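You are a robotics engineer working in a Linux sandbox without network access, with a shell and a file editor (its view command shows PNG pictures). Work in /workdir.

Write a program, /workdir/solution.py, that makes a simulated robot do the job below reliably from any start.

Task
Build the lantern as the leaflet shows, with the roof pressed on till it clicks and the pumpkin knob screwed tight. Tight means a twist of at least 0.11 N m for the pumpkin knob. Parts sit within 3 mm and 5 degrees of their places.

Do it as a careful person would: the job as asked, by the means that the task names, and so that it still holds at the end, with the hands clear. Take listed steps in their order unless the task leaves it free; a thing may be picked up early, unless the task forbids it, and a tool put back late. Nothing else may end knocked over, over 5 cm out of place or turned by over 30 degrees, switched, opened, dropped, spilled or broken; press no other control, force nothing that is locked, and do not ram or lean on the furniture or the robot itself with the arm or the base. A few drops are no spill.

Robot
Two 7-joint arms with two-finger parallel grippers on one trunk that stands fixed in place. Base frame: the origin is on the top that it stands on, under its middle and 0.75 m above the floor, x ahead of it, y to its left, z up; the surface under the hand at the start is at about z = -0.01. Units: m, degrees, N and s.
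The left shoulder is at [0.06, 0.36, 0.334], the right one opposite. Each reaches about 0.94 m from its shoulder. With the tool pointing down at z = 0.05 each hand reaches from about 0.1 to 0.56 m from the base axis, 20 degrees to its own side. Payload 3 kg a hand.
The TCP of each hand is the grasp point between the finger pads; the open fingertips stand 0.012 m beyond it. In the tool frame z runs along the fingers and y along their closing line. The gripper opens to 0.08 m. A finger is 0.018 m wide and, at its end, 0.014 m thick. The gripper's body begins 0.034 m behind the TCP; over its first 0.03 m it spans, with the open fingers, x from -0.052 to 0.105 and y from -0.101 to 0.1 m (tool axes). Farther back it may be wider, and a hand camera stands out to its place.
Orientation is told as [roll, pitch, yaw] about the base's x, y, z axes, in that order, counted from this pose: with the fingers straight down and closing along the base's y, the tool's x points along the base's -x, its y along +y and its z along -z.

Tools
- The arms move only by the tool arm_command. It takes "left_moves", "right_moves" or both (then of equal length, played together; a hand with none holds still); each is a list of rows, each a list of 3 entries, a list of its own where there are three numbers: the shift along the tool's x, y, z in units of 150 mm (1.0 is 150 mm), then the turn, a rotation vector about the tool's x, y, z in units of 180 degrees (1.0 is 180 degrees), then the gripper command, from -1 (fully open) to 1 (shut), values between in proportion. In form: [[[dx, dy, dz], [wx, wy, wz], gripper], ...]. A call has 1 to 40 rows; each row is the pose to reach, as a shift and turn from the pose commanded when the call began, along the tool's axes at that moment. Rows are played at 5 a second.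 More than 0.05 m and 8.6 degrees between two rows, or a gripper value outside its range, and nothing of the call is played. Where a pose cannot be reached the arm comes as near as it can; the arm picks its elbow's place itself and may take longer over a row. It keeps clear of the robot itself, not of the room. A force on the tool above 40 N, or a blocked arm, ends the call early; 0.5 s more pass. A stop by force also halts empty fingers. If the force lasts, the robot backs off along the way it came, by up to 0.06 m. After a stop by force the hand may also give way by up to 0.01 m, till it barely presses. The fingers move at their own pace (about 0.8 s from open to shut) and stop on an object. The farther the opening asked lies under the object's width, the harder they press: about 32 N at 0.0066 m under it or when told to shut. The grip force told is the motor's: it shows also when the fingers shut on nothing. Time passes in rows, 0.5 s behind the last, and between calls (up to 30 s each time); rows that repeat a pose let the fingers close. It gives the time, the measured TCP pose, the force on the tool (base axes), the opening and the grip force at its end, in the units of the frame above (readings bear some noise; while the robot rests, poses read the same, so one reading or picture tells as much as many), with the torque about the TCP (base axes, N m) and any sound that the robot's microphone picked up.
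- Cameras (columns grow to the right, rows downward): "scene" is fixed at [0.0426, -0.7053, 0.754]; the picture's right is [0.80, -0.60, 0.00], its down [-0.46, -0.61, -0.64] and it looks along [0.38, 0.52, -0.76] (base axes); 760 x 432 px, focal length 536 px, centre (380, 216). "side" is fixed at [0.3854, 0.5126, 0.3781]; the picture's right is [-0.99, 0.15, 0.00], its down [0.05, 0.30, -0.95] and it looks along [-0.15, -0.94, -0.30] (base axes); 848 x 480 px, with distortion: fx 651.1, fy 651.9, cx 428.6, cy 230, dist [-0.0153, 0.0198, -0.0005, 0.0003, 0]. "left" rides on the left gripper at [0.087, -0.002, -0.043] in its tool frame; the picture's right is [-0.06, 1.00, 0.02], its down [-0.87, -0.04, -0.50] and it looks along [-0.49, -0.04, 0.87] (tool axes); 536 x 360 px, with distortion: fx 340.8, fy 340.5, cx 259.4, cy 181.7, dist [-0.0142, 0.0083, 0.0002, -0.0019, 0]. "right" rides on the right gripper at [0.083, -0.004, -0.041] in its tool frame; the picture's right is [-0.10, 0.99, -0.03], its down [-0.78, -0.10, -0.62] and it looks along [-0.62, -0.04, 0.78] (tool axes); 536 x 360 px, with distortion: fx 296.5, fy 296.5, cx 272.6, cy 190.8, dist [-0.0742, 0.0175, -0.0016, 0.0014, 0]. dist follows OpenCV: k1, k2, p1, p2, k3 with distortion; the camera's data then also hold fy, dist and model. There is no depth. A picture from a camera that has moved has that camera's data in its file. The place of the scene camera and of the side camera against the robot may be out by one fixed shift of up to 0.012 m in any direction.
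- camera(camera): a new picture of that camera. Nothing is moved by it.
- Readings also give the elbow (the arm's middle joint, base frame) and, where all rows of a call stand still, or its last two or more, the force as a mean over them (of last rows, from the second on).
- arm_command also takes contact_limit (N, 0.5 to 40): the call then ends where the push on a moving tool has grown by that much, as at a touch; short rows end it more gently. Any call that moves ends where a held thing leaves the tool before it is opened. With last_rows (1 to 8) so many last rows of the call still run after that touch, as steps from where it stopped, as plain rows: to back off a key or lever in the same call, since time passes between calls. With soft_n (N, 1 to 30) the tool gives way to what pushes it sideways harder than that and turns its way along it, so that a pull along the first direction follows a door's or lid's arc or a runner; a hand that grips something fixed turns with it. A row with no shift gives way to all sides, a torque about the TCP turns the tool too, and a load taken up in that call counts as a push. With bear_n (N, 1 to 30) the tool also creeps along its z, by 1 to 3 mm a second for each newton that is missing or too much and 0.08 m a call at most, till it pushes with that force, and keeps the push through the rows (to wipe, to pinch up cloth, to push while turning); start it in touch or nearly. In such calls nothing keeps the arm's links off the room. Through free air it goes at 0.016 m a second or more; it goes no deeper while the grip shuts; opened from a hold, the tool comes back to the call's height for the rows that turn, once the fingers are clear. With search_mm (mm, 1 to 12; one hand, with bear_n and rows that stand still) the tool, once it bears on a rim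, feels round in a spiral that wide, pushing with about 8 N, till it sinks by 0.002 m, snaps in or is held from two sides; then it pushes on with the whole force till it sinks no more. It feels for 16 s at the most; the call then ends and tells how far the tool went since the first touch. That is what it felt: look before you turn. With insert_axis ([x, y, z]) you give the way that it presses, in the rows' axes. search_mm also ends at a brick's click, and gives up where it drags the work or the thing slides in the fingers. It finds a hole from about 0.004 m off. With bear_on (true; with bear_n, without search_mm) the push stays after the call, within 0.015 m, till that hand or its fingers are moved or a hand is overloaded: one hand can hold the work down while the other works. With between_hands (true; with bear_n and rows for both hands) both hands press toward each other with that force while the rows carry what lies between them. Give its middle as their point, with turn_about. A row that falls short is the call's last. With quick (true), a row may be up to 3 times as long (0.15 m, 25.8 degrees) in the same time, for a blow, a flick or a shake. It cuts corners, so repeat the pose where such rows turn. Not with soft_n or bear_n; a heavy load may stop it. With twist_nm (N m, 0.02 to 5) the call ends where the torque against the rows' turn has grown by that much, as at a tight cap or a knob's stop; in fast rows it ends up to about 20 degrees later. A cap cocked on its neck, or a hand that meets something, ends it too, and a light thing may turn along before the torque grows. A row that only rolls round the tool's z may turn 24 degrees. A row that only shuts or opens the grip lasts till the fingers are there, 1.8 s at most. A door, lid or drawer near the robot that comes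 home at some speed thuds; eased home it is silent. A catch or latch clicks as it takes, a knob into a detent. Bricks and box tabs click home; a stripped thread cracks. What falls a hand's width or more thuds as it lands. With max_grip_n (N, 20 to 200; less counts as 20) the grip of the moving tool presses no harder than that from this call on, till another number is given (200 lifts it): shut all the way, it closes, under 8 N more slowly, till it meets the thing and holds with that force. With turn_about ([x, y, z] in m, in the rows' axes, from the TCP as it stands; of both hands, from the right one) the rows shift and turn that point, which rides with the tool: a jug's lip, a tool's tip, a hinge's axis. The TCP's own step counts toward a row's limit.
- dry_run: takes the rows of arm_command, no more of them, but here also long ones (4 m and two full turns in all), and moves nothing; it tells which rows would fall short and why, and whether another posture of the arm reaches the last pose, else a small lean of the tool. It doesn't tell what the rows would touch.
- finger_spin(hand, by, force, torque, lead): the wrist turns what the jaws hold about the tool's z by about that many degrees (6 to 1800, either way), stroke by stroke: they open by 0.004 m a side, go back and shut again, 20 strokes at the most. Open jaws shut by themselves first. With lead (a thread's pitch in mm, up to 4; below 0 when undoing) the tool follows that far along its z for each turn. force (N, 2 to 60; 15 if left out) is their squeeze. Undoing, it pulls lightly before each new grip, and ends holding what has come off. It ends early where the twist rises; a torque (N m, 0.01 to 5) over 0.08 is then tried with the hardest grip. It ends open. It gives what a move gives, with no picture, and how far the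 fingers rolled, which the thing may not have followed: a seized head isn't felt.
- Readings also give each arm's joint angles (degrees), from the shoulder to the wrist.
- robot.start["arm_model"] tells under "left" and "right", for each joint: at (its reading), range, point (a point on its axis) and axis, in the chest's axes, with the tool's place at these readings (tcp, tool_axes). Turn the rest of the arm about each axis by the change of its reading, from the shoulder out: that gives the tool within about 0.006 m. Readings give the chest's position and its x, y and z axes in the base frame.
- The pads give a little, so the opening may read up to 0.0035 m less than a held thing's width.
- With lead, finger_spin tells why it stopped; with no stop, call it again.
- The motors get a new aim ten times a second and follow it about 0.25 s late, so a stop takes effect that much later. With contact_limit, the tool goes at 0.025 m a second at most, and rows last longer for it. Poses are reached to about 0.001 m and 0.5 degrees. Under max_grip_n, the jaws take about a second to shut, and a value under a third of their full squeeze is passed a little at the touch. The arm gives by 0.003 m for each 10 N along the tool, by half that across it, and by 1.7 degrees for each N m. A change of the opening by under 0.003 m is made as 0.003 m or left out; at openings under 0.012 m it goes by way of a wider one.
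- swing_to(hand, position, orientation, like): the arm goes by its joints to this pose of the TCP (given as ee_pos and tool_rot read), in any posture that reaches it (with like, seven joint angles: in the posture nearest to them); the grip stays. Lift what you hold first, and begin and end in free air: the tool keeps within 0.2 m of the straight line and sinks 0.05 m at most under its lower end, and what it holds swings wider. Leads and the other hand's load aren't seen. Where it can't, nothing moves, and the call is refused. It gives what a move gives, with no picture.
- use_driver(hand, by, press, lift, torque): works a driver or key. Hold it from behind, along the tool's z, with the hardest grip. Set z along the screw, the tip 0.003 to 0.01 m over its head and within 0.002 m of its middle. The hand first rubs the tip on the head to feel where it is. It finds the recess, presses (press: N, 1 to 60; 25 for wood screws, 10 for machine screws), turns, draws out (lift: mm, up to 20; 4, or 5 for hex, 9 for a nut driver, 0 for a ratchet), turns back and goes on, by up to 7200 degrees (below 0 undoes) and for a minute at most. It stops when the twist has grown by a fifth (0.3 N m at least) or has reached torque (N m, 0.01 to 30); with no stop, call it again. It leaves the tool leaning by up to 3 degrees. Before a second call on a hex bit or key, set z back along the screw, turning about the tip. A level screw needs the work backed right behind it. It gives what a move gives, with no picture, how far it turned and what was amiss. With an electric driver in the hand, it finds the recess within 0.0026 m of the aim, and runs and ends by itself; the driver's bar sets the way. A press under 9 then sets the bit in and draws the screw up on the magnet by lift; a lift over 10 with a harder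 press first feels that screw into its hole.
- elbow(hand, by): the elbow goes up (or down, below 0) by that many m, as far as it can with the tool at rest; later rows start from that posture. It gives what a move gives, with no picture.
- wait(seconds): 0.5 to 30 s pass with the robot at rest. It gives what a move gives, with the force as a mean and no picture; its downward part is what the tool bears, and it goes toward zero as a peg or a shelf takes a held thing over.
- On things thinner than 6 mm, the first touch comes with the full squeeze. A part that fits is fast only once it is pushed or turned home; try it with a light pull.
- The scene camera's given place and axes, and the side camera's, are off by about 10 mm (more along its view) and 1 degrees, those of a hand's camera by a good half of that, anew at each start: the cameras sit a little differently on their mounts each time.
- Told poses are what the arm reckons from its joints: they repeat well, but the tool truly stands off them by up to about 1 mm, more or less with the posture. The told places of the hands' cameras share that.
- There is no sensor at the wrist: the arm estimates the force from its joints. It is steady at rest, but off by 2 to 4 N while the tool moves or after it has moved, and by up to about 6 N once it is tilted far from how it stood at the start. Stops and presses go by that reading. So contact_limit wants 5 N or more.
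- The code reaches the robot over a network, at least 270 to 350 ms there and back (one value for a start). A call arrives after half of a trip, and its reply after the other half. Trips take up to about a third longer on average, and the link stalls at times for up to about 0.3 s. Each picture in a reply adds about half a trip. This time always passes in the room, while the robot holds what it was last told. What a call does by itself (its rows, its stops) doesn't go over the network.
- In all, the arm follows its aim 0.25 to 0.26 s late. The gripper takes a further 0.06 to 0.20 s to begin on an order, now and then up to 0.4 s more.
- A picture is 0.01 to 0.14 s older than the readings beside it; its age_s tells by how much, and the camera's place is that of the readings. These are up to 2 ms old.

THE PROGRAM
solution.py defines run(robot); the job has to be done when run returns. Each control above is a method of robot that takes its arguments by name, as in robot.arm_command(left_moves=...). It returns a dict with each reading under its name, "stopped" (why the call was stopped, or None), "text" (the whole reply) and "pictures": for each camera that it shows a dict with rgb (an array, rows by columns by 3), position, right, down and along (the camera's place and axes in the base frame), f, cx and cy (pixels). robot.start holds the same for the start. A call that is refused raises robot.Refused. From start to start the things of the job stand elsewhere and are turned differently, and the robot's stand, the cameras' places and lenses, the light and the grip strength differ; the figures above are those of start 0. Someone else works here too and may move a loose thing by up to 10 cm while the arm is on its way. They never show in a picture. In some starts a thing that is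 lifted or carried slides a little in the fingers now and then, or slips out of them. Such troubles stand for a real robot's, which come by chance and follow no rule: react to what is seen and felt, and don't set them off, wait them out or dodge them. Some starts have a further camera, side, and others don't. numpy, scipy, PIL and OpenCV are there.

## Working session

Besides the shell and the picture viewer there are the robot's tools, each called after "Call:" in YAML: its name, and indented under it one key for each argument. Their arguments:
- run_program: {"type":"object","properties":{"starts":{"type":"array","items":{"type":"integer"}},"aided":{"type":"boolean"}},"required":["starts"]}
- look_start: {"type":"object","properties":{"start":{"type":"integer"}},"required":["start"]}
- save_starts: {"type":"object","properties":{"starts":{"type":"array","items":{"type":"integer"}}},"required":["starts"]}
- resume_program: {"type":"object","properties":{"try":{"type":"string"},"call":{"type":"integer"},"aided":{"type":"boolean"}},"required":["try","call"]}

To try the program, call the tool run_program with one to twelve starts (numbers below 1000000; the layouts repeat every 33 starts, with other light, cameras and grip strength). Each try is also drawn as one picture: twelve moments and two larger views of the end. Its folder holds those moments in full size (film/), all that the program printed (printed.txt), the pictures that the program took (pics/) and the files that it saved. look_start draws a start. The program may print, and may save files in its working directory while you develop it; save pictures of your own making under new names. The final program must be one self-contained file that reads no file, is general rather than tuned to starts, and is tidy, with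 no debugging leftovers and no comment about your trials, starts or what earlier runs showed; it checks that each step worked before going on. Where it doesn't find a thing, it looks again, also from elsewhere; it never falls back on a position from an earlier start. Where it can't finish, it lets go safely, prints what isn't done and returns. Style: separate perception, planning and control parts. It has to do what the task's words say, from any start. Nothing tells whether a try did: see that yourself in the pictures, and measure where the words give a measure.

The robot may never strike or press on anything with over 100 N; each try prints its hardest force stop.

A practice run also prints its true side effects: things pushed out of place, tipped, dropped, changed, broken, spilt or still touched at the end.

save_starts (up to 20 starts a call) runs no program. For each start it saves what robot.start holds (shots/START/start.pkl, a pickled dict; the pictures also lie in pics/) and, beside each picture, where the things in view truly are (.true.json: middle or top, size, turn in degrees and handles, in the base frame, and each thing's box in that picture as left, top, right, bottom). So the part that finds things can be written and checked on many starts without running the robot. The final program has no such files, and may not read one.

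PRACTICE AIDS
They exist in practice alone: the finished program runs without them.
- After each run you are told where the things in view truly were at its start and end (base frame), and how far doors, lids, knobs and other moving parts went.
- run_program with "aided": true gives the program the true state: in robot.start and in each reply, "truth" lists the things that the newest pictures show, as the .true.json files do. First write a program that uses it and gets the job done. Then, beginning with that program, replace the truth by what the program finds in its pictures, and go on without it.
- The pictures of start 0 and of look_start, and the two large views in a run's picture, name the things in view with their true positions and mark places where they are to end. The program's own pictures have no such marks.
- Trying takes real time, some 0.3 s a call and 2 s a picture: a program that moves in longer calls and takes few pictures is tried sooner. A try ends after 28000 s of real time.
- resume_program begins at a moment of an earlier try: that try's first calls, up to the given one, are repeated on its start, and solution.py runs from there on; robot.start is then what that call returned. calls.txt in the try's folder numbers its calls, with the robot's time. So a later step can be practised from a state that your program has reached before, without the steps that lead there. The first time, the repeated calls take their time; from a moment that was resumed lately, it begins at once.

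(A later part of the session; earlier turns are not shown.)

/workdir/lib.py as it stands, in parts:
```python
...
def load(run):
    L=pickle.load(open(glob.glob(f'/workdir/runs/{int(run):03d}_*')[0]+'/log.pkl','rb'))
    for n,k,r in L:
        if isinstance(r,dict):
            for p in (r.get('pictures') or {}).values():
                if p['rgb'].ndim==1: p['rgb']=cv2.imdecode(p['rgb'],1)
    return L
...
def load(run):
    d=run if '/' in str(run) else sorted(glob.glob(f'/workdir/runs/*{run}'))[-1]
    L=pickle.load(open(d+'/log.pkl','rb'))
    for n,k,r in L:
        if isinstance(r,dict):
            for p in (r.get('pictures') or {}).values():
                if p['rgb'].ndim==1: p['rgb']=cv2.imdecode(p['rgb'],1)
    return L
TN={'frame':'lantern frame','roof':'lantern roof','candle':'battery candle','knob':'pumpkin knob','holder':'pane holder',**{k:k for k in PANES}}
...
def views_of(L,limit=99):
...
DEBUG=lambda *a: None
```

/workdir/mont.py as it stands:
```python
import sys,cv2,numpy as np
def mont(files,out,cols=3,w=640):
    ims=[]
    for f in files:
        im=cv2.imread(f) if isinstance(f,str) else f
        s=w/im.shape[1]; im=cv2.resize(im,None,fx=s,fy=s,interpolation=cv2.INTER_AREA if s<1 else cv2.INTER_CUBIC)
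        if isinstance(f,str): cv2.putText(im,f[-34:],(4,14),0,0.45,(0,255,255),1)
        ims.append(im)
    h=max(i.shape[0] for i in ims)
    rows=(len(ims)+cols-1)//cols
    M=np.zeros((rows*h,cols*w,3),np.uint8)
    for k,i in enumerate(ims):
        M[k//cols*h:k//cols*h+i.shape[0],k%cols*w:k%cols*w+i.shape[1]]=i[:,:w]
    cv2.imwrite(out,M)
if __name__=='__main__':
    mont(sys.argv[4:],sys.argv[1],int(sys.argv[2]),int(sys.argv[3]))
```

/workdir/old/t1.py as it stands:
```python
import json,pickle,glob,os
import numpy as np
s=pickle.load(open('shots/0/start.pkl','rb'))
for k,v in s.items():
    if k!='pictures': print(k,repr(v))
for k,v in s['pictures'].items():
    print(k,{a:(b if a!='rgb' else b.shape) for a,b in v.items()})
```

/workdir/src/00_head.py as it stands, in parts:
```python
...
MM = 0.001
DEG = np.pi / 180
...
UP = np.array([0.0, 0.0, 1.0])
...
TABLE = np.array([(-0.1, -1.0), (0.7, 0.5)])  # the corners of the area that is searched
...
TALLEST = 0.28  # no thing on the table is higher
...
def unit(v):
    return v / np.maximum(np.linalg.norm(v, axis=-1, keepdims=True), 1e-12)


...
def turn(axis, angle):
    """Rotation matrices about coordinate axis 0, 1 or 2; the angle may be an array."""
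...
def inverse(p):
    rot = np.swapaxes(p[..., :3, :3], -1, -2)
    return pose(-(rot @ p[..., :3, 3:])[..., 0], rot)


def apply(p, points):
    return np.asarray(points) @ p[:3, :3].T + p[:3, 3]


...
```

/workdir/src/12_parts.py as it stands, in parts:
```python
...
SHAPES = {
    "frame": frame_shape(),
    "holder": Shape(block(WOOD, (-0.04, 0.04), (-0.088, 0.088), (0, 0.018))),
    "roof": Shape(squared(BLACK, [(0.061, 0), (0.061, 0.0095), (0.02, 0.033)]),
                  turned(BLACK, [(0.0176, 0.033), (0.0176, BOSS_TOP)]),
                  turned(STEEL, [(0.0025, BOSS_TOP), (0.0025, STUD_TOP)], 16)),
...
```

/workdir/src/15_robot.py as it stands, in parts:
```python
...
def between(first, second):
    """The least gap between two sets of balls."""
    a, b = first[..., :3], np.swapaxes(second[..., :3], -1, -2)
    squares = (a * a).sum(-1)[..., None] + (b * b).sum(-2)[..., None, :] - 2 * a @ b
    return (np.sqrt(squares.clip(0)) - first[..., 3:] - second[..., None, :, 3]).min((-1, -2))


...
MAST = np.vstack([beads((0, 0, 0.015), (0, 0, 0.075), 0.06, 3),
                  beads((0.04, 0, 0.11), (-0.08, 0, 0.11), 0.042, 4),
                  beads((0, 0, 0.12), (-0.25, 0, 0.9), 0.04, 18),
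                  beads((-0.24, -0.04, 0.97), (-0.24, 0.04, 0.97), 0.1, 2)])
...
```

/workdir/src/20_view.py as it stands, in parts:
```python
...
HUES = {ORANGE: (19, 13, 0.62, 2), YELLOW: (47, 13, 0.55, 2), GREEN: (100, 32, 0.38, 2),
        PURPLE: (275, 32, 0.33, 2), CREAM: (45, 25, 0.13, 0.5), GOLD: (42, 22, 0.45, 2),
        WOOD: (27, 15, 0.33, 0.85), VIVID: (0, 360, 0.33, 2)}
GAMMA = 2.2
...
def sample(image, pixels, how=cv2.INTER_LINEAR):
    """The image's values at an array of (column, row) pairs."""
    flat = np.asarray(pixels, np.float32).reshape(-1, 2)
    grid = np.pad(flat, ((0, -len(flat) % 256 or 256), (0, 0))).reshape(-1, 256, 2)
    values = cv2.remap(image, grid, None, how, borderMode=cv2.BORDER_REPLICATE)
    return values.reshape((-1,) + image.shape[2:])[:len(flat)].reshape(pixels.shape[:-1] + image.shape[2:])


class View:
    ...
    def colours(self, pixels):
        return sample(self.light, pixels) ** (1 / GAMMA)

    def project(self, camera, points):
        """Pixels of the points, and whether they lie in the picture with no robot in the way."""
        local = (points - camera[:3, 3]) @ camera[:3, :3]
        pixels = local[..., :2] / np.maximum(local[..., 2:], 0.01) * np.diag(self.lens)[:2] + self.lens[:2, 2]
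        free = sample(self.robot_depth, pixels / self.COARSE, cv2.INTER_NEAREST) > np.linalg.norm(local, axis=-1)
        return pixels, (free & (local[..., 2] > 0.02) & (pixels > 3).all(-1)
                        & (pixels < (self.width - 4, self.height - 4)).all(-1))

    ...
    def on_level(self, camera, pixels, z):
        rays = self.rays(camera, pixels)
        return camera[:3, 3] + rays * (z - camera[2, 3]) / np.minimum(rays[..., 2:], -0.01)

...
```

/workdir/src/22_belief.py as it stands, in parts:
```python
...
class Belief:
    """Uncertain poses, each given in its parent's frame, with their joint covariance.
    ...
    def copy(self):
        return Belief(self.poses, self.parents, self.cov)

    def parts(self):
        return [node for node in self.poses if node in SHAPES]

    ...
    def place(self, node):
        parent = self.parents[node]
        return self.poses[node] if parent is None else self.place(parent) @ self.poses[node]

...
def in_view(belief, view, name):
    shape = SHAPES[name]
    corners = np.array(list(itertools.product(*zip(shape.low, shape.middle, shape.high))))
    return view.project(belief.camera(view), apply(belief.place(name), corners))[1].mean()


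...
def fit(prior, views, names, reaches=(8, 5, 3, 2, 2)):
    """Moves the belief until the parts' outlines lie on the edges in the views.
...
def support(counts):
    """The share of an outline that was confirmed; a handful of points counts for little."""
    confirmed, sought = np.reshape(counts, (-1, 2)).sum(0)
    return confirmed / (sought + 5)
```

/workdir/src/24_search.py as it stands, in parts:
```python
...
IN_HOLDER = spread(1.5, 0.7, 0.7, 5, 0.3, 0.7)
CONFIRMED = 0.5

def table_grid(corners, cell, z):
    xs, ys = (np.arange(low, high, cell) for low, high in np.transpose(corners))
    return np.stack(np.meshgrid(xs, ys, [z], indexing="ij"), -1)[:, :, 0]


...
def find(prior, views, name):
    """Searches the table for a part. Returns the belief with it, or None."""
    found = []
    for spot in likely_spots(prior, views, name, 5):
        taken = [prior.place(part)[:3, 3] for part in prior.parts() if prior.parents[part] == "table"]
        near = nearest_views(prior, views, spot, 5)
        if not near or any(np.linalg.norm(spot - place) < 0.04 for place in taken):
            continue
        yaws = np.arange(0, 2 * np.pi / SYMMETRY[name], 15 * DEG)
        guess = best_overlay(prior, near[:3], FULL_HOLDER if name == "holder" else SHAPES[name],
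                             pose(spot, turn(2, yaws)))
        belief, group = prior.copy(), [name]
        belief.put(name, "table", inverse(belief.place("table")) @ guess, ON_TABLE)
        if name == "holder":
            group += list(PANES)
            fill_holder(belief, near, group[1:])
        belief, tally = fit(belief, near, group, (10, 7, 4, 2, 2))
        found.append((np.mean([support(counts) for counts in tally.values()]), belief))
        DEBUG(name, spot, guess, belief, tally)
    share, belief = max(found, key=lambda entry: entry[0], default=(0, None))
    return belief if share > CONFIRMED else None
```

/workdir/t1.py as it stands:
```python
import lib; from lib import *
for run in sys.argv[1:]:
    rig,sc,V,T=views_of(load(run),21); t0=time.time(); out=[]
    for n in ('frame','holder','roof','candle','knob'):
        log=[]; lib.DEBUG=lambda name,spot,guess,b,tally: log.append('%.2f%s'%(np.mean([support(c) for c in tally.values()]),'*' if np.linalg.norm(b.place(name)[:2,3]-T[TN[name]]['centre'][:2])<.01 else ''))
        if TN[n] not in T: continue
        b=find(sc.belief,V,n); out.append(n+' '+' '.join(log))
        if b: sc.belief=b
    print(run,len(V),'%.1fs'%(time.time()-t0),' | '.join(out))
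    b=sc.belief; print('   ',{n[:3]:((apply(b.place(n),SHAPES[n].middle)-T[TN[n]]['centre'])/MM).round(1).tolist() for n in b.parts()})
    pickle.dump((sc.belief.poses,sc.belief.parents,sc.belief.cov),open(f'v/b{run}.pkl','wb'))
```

```bash
cd /workdir && sed -i 's/CREAM: (45, 25, 0.13, 0.5)/CREAM: (50, 30, 0.095, 0.33)/' src/20_view.py && sed -i 's/likely_spots(prior, views, name, 5)/likely_spots(prior, views, name, 10)/' src/24_search.py && sed -i "s/else ''))/else str(b.place(name)[:2,3].round(2))+str(tally[name].tolist()) if support(tally[name])>.5 else ''))/" t1.py && python3 t1.py start0 100 103 105 109 111 116 125 128 | grep -v '^  '
cat > src/26_relief.py <<'E'
def texture(view):
    """The picture at half size with its shading taken out."""
    small = cv2.pyrDown(view.light) ** (1 / GAMMA)
    return small - cv2.GaussianBlur(small, (0, 0), 3)


def stereo_heights(belief, view, partners, levels):
    """The height of what each second pixel shows, where two partner views agree on it (else nan)."""
    def pooled(a, b):
        return cv2.blur(cv2.transform(a * b, np.ones((1, 3))), (7, 7))

    camera, pixels, own = belief.camera(view), view.grid(2), texture(view)
    size, energy = own.shape[1::-1], pooled(own, own)
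    half = np.diag([0.5, 0.5, 1.0])
    rays = camera[:3, :3] @ np.linalg.inv(half @ view.lens)
    match = np.zeros((len(partners), len(levels)) + own.shape[:2], np.float32)
    for k, partner in enumerate(partners):
        there, image = belief.camera(partner), texture(partner)
        for i, z in enumerate(levels):
            plane = np.eye(3) + np.outer(camera[:3, 3] - there[:3, 3], UP) / (z - camera[2, 3])
            moved = cv2.warpPerspective(image, half @ partner.lens @ there[:3, :3].T @ plane @ rays, size,
                                        flags=cv2.INTER_LINEAR | cv2.WARP_INVERSE_MAP)
            match[k, i] = 2 * pooled(own, moved) / (energy + pooled(moved, moved) + 0.001)
    match = np.sort(match, axis=0)[-2:].mean(0)
    best, top = match.argmax(0), match.max(0)
    rival = np.where(abs(levels[:, None, None] - levels[best]) > 0.025, match, -1).max(0)
    free = np.isinf(sample(cv2.erode(view.robot_depth, np.ones((5, 5))), pixels / view.COARSE, cv2.INTER_NEAREST))
    return np.where((top > 0.75) & (rival < top - 0.15) & free, levels[best], np.nan)


def map_clutter(belief, views, fixed_balls, cell=0.006):
    """Points on the surface of all that stands on the table besides the parts and the robot."""
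    level = belief.place("table")[2, 3]
    levels = level + 0.5 - 1 / np.linspace(1 / 0.51, 1 / (0.5 - TALLEST), 70)
    grid = table_grid(TABLE, cell, level)
    highest = np.zeros((len(views),) + grid.shape[:2])
    for k, view in enumerate(views):
        camera = belief.camera(view)
        partners = [v for v in views[max(k - 2, 0):k + 3] if v is not view and v.hand == view.hand]
        heights = stereo_heights(belief, view, partners, levels)
        raised = heights > level + 0.008
        points = view.on_level(camera, view.grid(2)[raised], heights[raised, None])
        points = points[between(np.pad(points, ((0, 0), (0, 1)))[:, None], fixed_balls) > 0.02]
        for part in belief.parts():
            local = apply(inverse(belief.place(part)), points)
            points = points[((local < SHAPES[part].low - 0.018) | (local > SHAPES[part].high + 0.018)).any(1)]
        points = points[((points[:, :2] > TABLE[0]) & (points[:, :2] < TABLE[1] - cell)).all(1)]
        cells = np.round((points[:, :2] - TABLE[0]) / cell).astype(int)
        np.maximum.at(highest[k], tuple(cells.T), points[:, 2] - level)
    relief = np.sort(highest, axis=0)[-2]
    DEBUG(highest.max(0), relief)
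    return relief


E
cat > t4.py <<'E'
import lib; from lib import *
ims=[]
def col(h): return cv2.applyColorMap((h/0.28*255).clip(0,255).astype(np.uint8),cv2.COLORMAP_TURBO)[::-1,::-1].copy()
for run in sys.argv[1:]:
    rig,sc,V,T=views_of(load(run),21); b=Belief(*pickle.load(open(f'v/b{run}.pkl','rb')))
    t=time.time(); b,tal=fit(b,V,b.parts()); t1=time.time()
    print('   ',{n[:3]:((apply(b.place(n),SHAPES[n].middle)-T[TN[n]]['centre'])/MM).round(1).tolist() for n in b.parts()[::3]})
    g=table_grid(TABLE,.002,0.0); o=np.zeros(g.shape); c=np.zeros(g.shape[:2])+1e-9
    for v in V:
        u,ok=v.project(b.camera(v),g); w=ok/np.linalg.norm(g-b.camera(v)[:3,3],axis=-1)**30; o+=v.colours(u)*w[...,None]; c+=w
    ims.append((o/c[...,None]*140).clip(0,255).astype(np.uint8)[::-1,::-1,::-1].copy())
    lib.DEBUG=lambda *a: ims.extend(cv2.resize(col(h),None,fx=3,fy=3,interpolation=0) for h in a)
    map_clutter(b,V,np.vstack([MAST]+[a.foot for a in rig.arms.values()])); print(t1-t,time.time()-t1)
mont(ims,'v/a.jpg',3,660)
E
python3 t4.py start0 100 128
```

```text
start0 21 3.5s frame 0.90* 0.15 0.09 0.09 0.10 0.05 0.09 0.02 | holder 0.78* 0.07 | roof 0.98* 0.10 0.24 0.17 0.14 0.73[0.1  0.32][[26.0, 32.0], [25.0, 31.0], [11.0, 17.0]] 0.67[0.1  0.39][[31.0, 41.0], [27.0, 36.0], [27.0, 35.0], [19.0, 25.0], [4.0, 20.0]] 0.68[ 0.1  -0.32][[29.0, 41.0], [32.0, 44.0], [24.0, 43.0], [25.0, 32.0], [17.0, 23.0]] 0.09 | candle 0.29 0.83* 0.28 0.16 0.19 0.27 0.23 0.33 0.28 0.04 | knob 0.94* 0.32 0.19 0.39 0.25 0.20 0.24 0.00 0.17 0.31
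100 20 3.3s frame 0.96* 0.19 0.11 0.05 0.09 0.07 0.09 0.10 0.06 | holder 0.82* | roof 0.99* 0.13 0.22 0.31 0.11 0.55[0.1  0.32][[19.0, 43.0], [24.0, 44.0], [15.0, 35.0], [23.0, 37.0], [31.0, 41.0]] 0.74[ 0.1  -0.32][[39.0, 50.0], [28.0, 44.0], [33.0, 41.0], [31.0, 39.0], [29.0, 36.0]] 0.22 0.09 | candle 0.32 0.80* 0.14 0.23 0.15 0.27 0.22 0.31 0.06 0.23 | knob 0.85* 0.00 0.26 0.27 0.11 0.42 0.28 0.27 0.22 0.15
103 20 3.4s frame 0.96* 0.13 0.10 0.10 0.09 0.10 0.11 0.07 0.05 | holder 0.82* | roof 0.99* 0.12 0.35 0.83[0.1  0.32][[35.0, 40.0], [29.0, 38.0], [40.0, 47.0], [34.0, 37.0], [28.0, 34.0]] 0.13 0.09 0.75[ 0.1  -0.32][[20.0, 43.0], [28.0, 33.0], [37.0, 46.0], [35.0, 39.0], [35.0, 41.0]] 0.10 0.11 | candle 0.28 0.87* 0.11 0.23 0.15 0.16 0.17 0.12 0.12 0.25 | knob 0.81* 0.23 0.23 0.26 0.26 0.29 0.16 0.00 0.00 0.19
105 20 3.2s frame 0.90* 0.16 0.05 0.08 0.08 0.13 0.07 | holder 0.72* | roof 0.99* 0.12 0.17 0.18 0.81[ 0.1  -0.32][[29.0, 38.0], [36.0, 44.0], [34.0, 42.0], [30.0, 35.0], [36.0, 40.0]] 0.16 0.78[0.1  0.32][[33.0, 40.0], [33.0, 41.0], [30.0, 35.0], [31.0, 38.0], [26.0, 38.0]] 0.61[ 0.1  -0.39][[24.0, 42.0], [26.0, 39.0], [21.0, 39.0], [23.0, 30.0], [21.0, 33.0]] 0.20 | candle 0.92* 0.27 0.27 0.17 0.18 0.24 0.23 0.32 0.28 0.11 | knob 0.92* 0.32 0.22 0.22 0.25 0.36 0.25 0.26 0.21 0.13
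109 20 3.5s frame 0.10 0.90* 0.10 0.09 0.08 0.02 0.09 0.07 0.16 0.06 | holder 0.75* 0.03 | roof 0.99* 0.11 0.16 0.69[0.1  0.32][[35.0, 46.0], [33.0, 43.0], [31.0, 47.0], [19.0, 38.0], [29.0, 35.0]] 0.30 0.70[ 0.1  -0.32][[41.0, 52.0], [22.0, 41.0], [35.0, 42.0], [27.0, 35.0], [14.0, 23.0]] 0.08 0.27 0.43 | candle 0.82* 0.37 0.07 0.20 0.26 0.28 0.46 0.04 0.11 0.10 | knob 0.32 0.81* 0.20 0.23 0.23 0.23 0.23 0.17
111 20 2.9s frame 0.96* 0.17 0.10 0.08 0.07 | holder 0.81* | roof 0.99* 0.12 0.08 0.13 0.80[0.1  0.32][[38.0, 50.0], [39.0, 46.0], [35.0, 40.0], [31.0, 38.0], [29.0, 37.0]] 0.15 0.75[ 0.1  -0.39][[30.0, 42.0], [33.0, 40.0], [30.0, 43.0], [28.0, 33.0], [28.0, 35.0]] 0.06 0.68[0.1  0.39][[32.0, 44.0], [27.0, 35.0], [15.0, 23.0], [10.0, 17.0]] | candle 0.31 0.88* 0.17 0.05 0.37 0.26 0.10 0.31 0.14 0.26 | knob 0.94* 0.20 0.29 0.23 0.00 0.35 0.25 0.22 0.31 0.20
116 20 3.2s frame 0.98* 0.15 0.12 0.08 0.07 | holder 0.77* 0.08 | roof 0.97* 0.08 0.19 0.13 0.80[0.1  0.32][[25.0, 37.0], [39.0, 48.0], [39.0, 45.0], [36.0, 41.0], [31.0, 37.0]] 0.13 0.81[ 0.1  -0.32][[36.0, 46.0], [34.0, 41.0], [33.0, 37.0], [26.0, 33.0], [20.0, 23.0]] 0.12 0.15 | candle 0.37 0.91* 0.07 0.07 0.21 0.14 0.12 0.21 0.17 0.12 | knob 0.93* 0.27 0.24 0.18 0.27 0.25 0.00 0.22 0.00 0.12
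125 14 2.9s frame 0.96* 0.10 0.08 0.06 0.11 0.11 0.13 0.20 0.09 0.08 | holder 0.76* | roof 0.94* 0.25 0.15 0.13 0.24 0.07 0.18 0.11 0.10 | candle 0.24 0.82* 0.11 0.29 0.15 0.29 0.11 0.11 0.24 0.05 | knob 0.94* 0.29 0.26 0.33 0.18 0.23 0.10 0.07 0.07
128 20 3.7s frame 0.95* 0.06 0.07 0.08 0.07 0.08 0.10 0.17 0.06 | holder 0.77* 0.04 | roof 0.99* 0.13 0.70[0.1  0.32][[38.0, 48.0], [31.0, 45.0], [36.0, 40.0], [20.0, 37.0], [26.0, 41.0]] 0.05 0.08 0.28 0.16 0.66[ 0.1  -0.39][[24.0, 38.0], [34.0, 46.0], [24.0, 30.0], [20.0, 36.0], [13.0, 19.0]] 0.10 | candle 0.37 0.84* 0.10 0.35 0.20 0.22 0.27 0.19 0.11 0.35 | knob 0.85* 0.26 0.23 0.21 0.30 0.30 0.25 0.11
    {'fra': [0.8, -0.1, 2.8], 'pur': [0.2, -0.6, 2.6], 'roo': [0.7, 0.4, 2.6]}
0.5395829677581787 7.931338787078857
    {'fra': [1.3, -0.9, -1.3], 'pur': [0.8, -1.0, -1.5], 'roo': [0.3, -1.6, -1.4]}
0.6582458019256592 7.288907289505005
    {'fra': [0.7, 0.4, -2.1], 'pur': [0.7, 1.1, -1.4], 'roo': [1.2, 0.1, -1.9]}
0.6966240406036377 7.168144464492798
```

View /workdir/v/a.jpg

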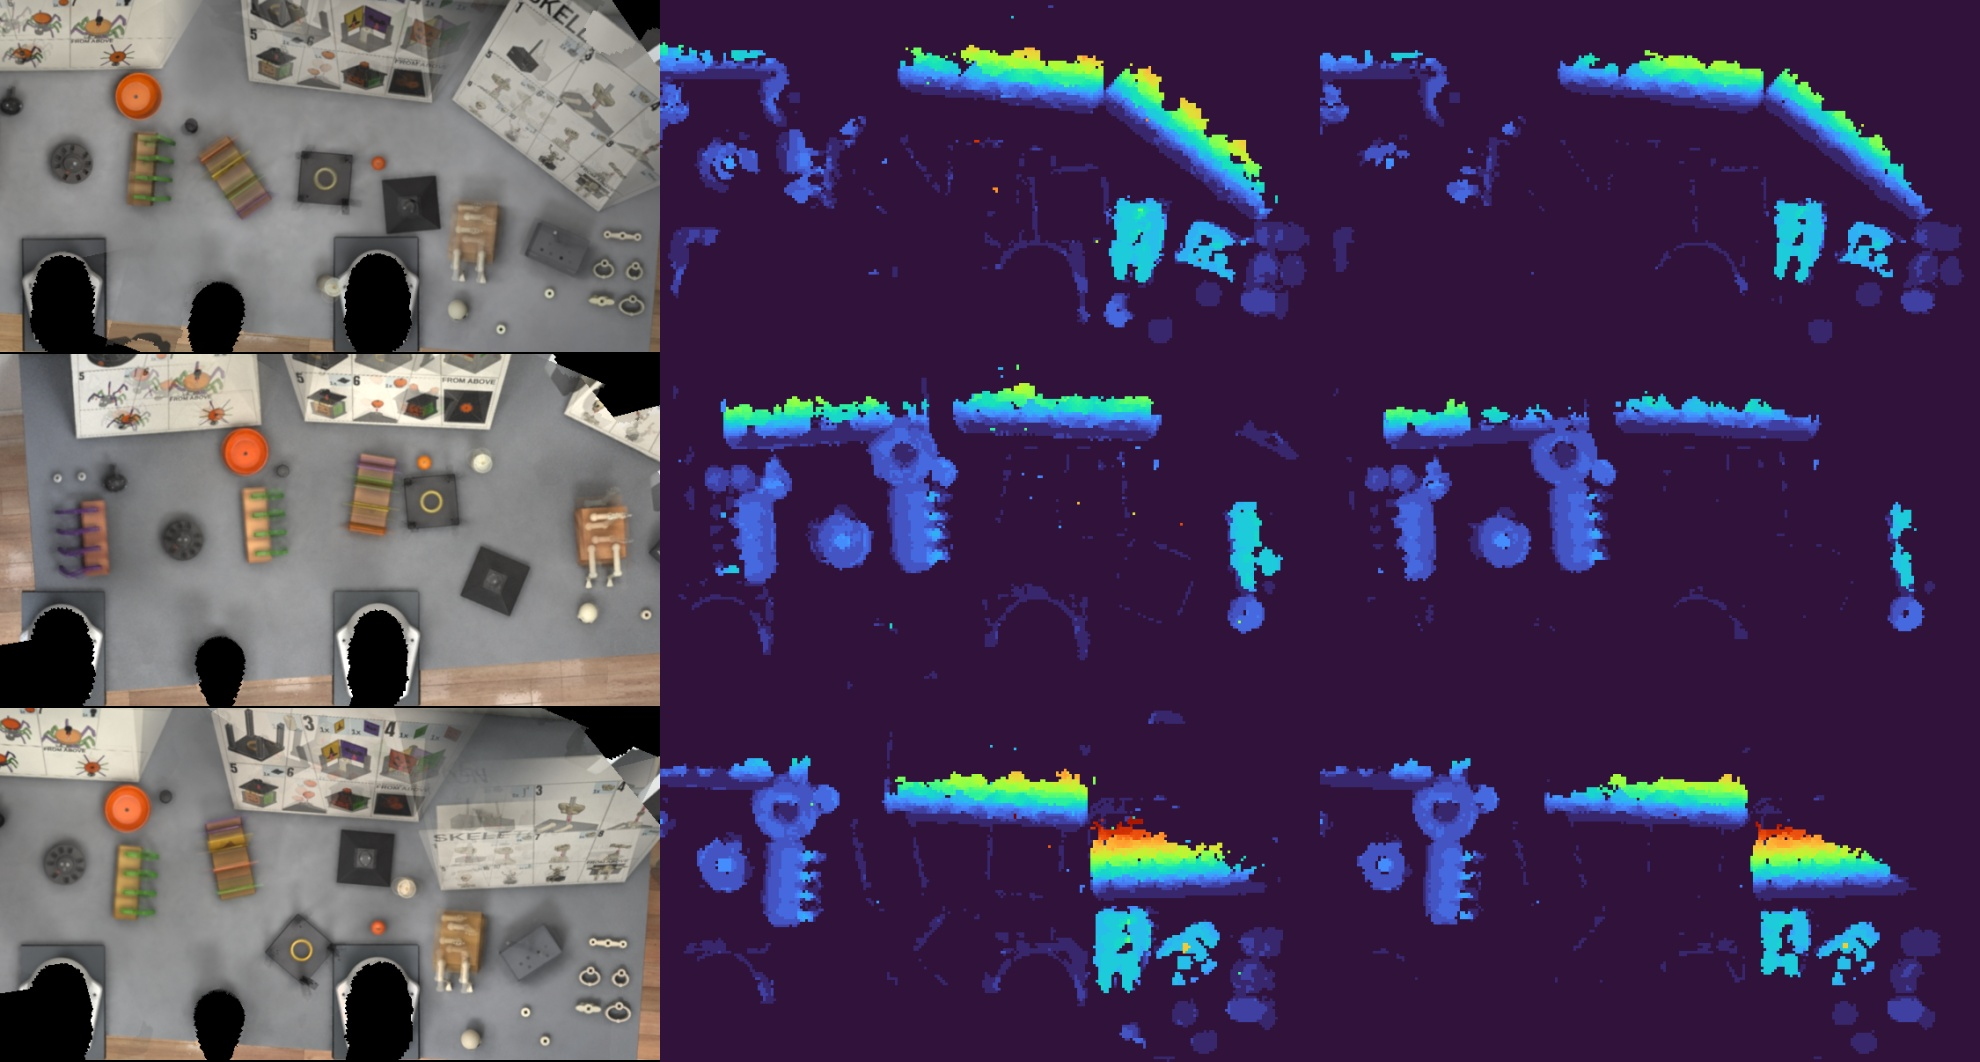

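```bash
cd /workdir && cat > src/26_relief.py <<'E'
def texture(view):
    """The picture at half size with its shading taken out."""
    small = cv2.pyrDown(view.light) ** (1 / GAMMA)
    return small - cv2.GaussianBlur(small, (0, 0), 3)


def stereo_points(belief, view, partners, levels):
    """The view's edges in space, where two partner views agree on their height."""
    def pooled(a, b):
        return cv2.blur(cv2.transform(a * b, np.ones((1, 3))), (7, 7))

    camera, pixels, own = belief.camera(view), view.grid(2), texture(view)
    half, energy = np.diag([0.5, 0.5, 1.0]), pooled(own, own)
    rays = camera[:3, :3] @ np.linalg.inv(half @ view.lens)
    match = np.zeros((len(partners) + 1, len(levels)) + own.shape[:2], np.float32)
    for k, partner in enumerate(partners):
        there, image = belief.camera(partner), texture(partner)
        for i, z in enumerate(levels):
            plane = np.eye(3) + np.outer(camera[:3, 3] - there[:3, 3], UP) / (z - camera[2, 3])
            moved = cv2.warpPerspective(image, half @ partner.lens @ there[:3, :3].T @ plane @ rays,
                                        own.shape[1::-1], flags=cv2.INTER_LINEAR | cv2.WARP_INVERSE_MAP)
            match[k, i] = 2 * pooled(own, moved) / (energy + pooled(moved, moved) + 0.001)
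    match = np.sort(match, axis=0)[-2:].mean(0)
    heights, top = levels[match.argmax(0)], match.max(0)
    rival = np.where(abs(levels[:, None, None] - heights) > 0.025, match, -1).max(0)
    slope = np.sqrt((np.array(np.gradient(own, axis=(0, 1))) ** 2).sum((0, 3)))
    free = sample(cv2.erode(view.robot_depth, np.ones((5, 5))), pixels / view.COARSE, cv2.INTER_NEAREST) > 1
    sure = (top > 0.7) & (rival < top - 0.15) & free & (slope > 0.4 * cv2.dilate(slope, np.ones((11, 11))))
    return view.on_level(camera, pixels[sure], heights[sure, None])


def find_board(points, level, rng):
    """The largest leaning board among the points: (points on all of its face, which points it explains)."""
    trios = points[rng.integers(len(points), size=(600, 1)).repeat(3, 1)]
    trios[:, 1:] = points[cKDTree(points).query(trios[:, 1:] + rng.normal(0, 0.06, (600, 2, 3)))[1]]
    normals = unit(np.cross(trios[:, 1] - trios[:, 0], trios[:, 2] - trios[:, 0]))
    close = abs(points @ normals.T - (normals * trios[:, 0]).sum(1)) < 0.004
    on = close[:, (close.sum(0) * (abs(abs(normals[:, 2]) - 0.6) < 0.15)).argmax()]
    for _ in range(3):
        if on.sum() < 150:
            return None
        middle = points[on].mean(0)
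        normal = np.linalg.svd(points[on] - middle, full_matrices=False)[2][2]
        across = unit(np.cross(normal, UP))
        side, off = (points - middle) @ across, abs((points - middle) @ normal)
        marks = np.sort(side[off < 0.005])
        run = max(np.split(marks, np.flatnonzero(np.diff(marks) > 0.03) + 1), key=len)
        on = (off < 0.005) & (side >= run[0]) & (side <= run[-1])
    nearby = (off < 0.02) & (side > run[0] - 0.01) & (side < run[-1] + 0.01)
    if np.ptp(run) < 0.15 or on.sum() < 0.6 * nearby.sum() or abs(normal[2]) > 0.8:
        return None
    rise = np.cross(normal, across)
    sides, heights = np.meshgrid(np.arange(run[0], run[-1], 0.008), np.arange(level, TALLEST, 0.007))
    face = middle + sides.reshape(-1, 1) * across + (heights.reshape(-1, 1) - middle[2]) * rise / rise[2]
    return face, nearby


def thinned(points, cell):
    return points[np.unique(np.round(points / cell), axis=0, return_index=True)[1]]


def map_clutter(belief, views, robot_balls, rng):
    """Points on all that stands on the table besides the parts and the robot.

    Leaflets are completed to their full height. Other things count as twice as tall
    as they are seen to be, since thin rods on top of them may have been missed.
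    """
    level = belief.place("table")[2, 3]
    levels = level + 0.5 - 1 / np.linspace(1 / 0.51, 1 / (0.5 - TALLEST), 90)
    points = np.vstack([stereo_points(belief, view, [v for v in views[max(k - 2, 0):k + 3]
                                                     if v is not view and v.hand == view.hand], levels)
                        for k, view in enumerate(views)])
    points = points[points[:, 2] > level + 0.007]
    points = points[cKDTree(points).query(points, 12)[0][:, -1] < 0.012]
    points = thinned(points, 0.005)
    points = points[between(np.pad(points, ((0, 0), (0, 1)))[:, None], robot_balls) > 0.025]
    for part in belief.parts():
        local = apply(inverse(belief.place(part)), points)
        points = points[((local < SHAPES[part].low - 0.018) | (local > SHAPES[part].high + 0.018)).any(1)]
    faces = []
    while len(points) > 150 and (board := find_board(points, level, rng)):
        faces.append(board[0])
        points = points[~board[1]]
    columns = [points + np.outer(points[:, 2] - level, UP) * share for share in np.linspace(-0.5, 1, 7)]
    return np.vstack(faces + [thinned(np.vstack(columns), 0.008)])


E
python3 - <<'E'
s=open('src/24_search.py').read()
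s=s.replace('''        found.append((np.mean([support(counts) for counts in tally.values()]), belief))
        DEBUG(name, spot, guess, belief, tally)
''','''        if max(in_view(belief, view, name) for view in near) > 0.75:
            found.append((np.mean([support(counts) for counts in tally.values()]), belief))
            DEBUG(name, spot, guess, belief, tally)
''').replace('CONFIRMED = 0.5','CONFIRMED = 0.55')
open('src/24_search.py','w').write(s)
E
cat > t4.py <<'E'
import lib; from lib import *
ims=[]
for run in sys.argv[1:]:
    L=load(run); rig,sc,V,T=views_of(L,21); b=Belief(*pickle.load(open(f'v/b{run}.pkl','rb')))
    t=time.time(); b,tal=fit(b,V,b.parts()); t1=time.time()
    g=table_grid(TABLE,.002,0.0); o=np.zeros(g.shape); c=np.zeros(g.shape[:2])+1e-9
    for v in V:
        u,ok=v.project(b.camera(v),g); w=ok/np.linalg.norm(g-b.camera(v)[:3,3],axis=-1)**30; o+=v.colours(u)*w[...,None]; c+=w
    im=(o/c[...,None]*100).clip(0,255).astype(np.uint8)[...,::-1].copy()
    P=map_clutter(b,V,np.vstack([MAST]+[a.foot for a in rig.arms.values()]),np.random.default_rng(0)); print(t1-t,time.time()-t1,len(P))
    P=P[np.argsort(P[:,2])]; C=cv2.applyColorMap((P[:,2:]/0.28*255).clip(0,255).astype(np.uint8),cv2.COLORMAP_TURBO)[:,0]
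    f=lambda p:tuple(((np.array(p[:2])-TABLE[0])/.002).round().astype(int)[::-1].tolist())
    for p,c in zip(P,C): cv2.circle(im,f(p),1,c.tolist(),-1)
    for t in T.values():
        if 'leaflet' in t['name'] or 'limb' in t['name']: cv2.polylines(im,[np.array([f(t['centre']+turn(2,t['yaw']*DEG)@(np.array(t['size'])*[i,j,0]/2)) for i,j in((1,1),(1,-1),(-1,-1),(-1,1))])],True,(255,255,255))
    ims.append(im[::-1,::-1].copy())
mont(ims,'v/a.jpg',2,900)
E
python3 t1.py start0 103 105 | grep -v '^  ' | cut -c1-330; python3 t4.py start0 100 128 103 116 111
```

```text
start0 21 3.1s frame 0.90* 0.15 0.09 0.09 0.10 0.05 0.09 0.02 | holder 0.78* 0.07 | roof 0.98* 0.10 0.24 0.17 0.14 0.09 | candle 0.29 0.83* 0.28 0.16 0.19 0.27 0.23 0.33 0.28 0.04 | knob 0.94* 0.32 0.19 0.39 0.25 0.20 0.24 0.00 0.17 0.31
103 20 3.0s frame 0.96* 0.13 0.10 0.10 0.09 0.10 0.11 0.07 0.05 | holder 0.82* | roof 0.99* 0.12 0.35 0.13 0.09 0.10 | candle 0.28 0.87* 0.11 0.23 0.15 0.16 0.17 0.12 0.12 0.25 | knob 0.81* 0.23 0.23 0.26 0.26 0.29 0.16 0.00 0.00 0.19
105 20 2.8s frame 0.90* 0.16 0.05 0.08 0.08 0.07 | holder 0.72* | roof 0.99* 0.12 0.17 0.18 0.16 0.20 | candle 0.92* 0.27 0.27 0.17 0.18 0.24 0.23 0.32 0.28 0.11 | knob 0.92* 0.32 0.22 0.22 0.25 0.36 0.25 0.26 0.21 0.13
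0.44869279861450195 8.939430713653564 12920
0.6299831867218018 8.312904119491577 11189
0.6546854972839355 8.249074935913086 12422
0.6029808521270752 8.382670879364014 11986
0.5355486869812012 8.39422082901001 13186
0.6816306114196777 8.390089273452759 12919
```

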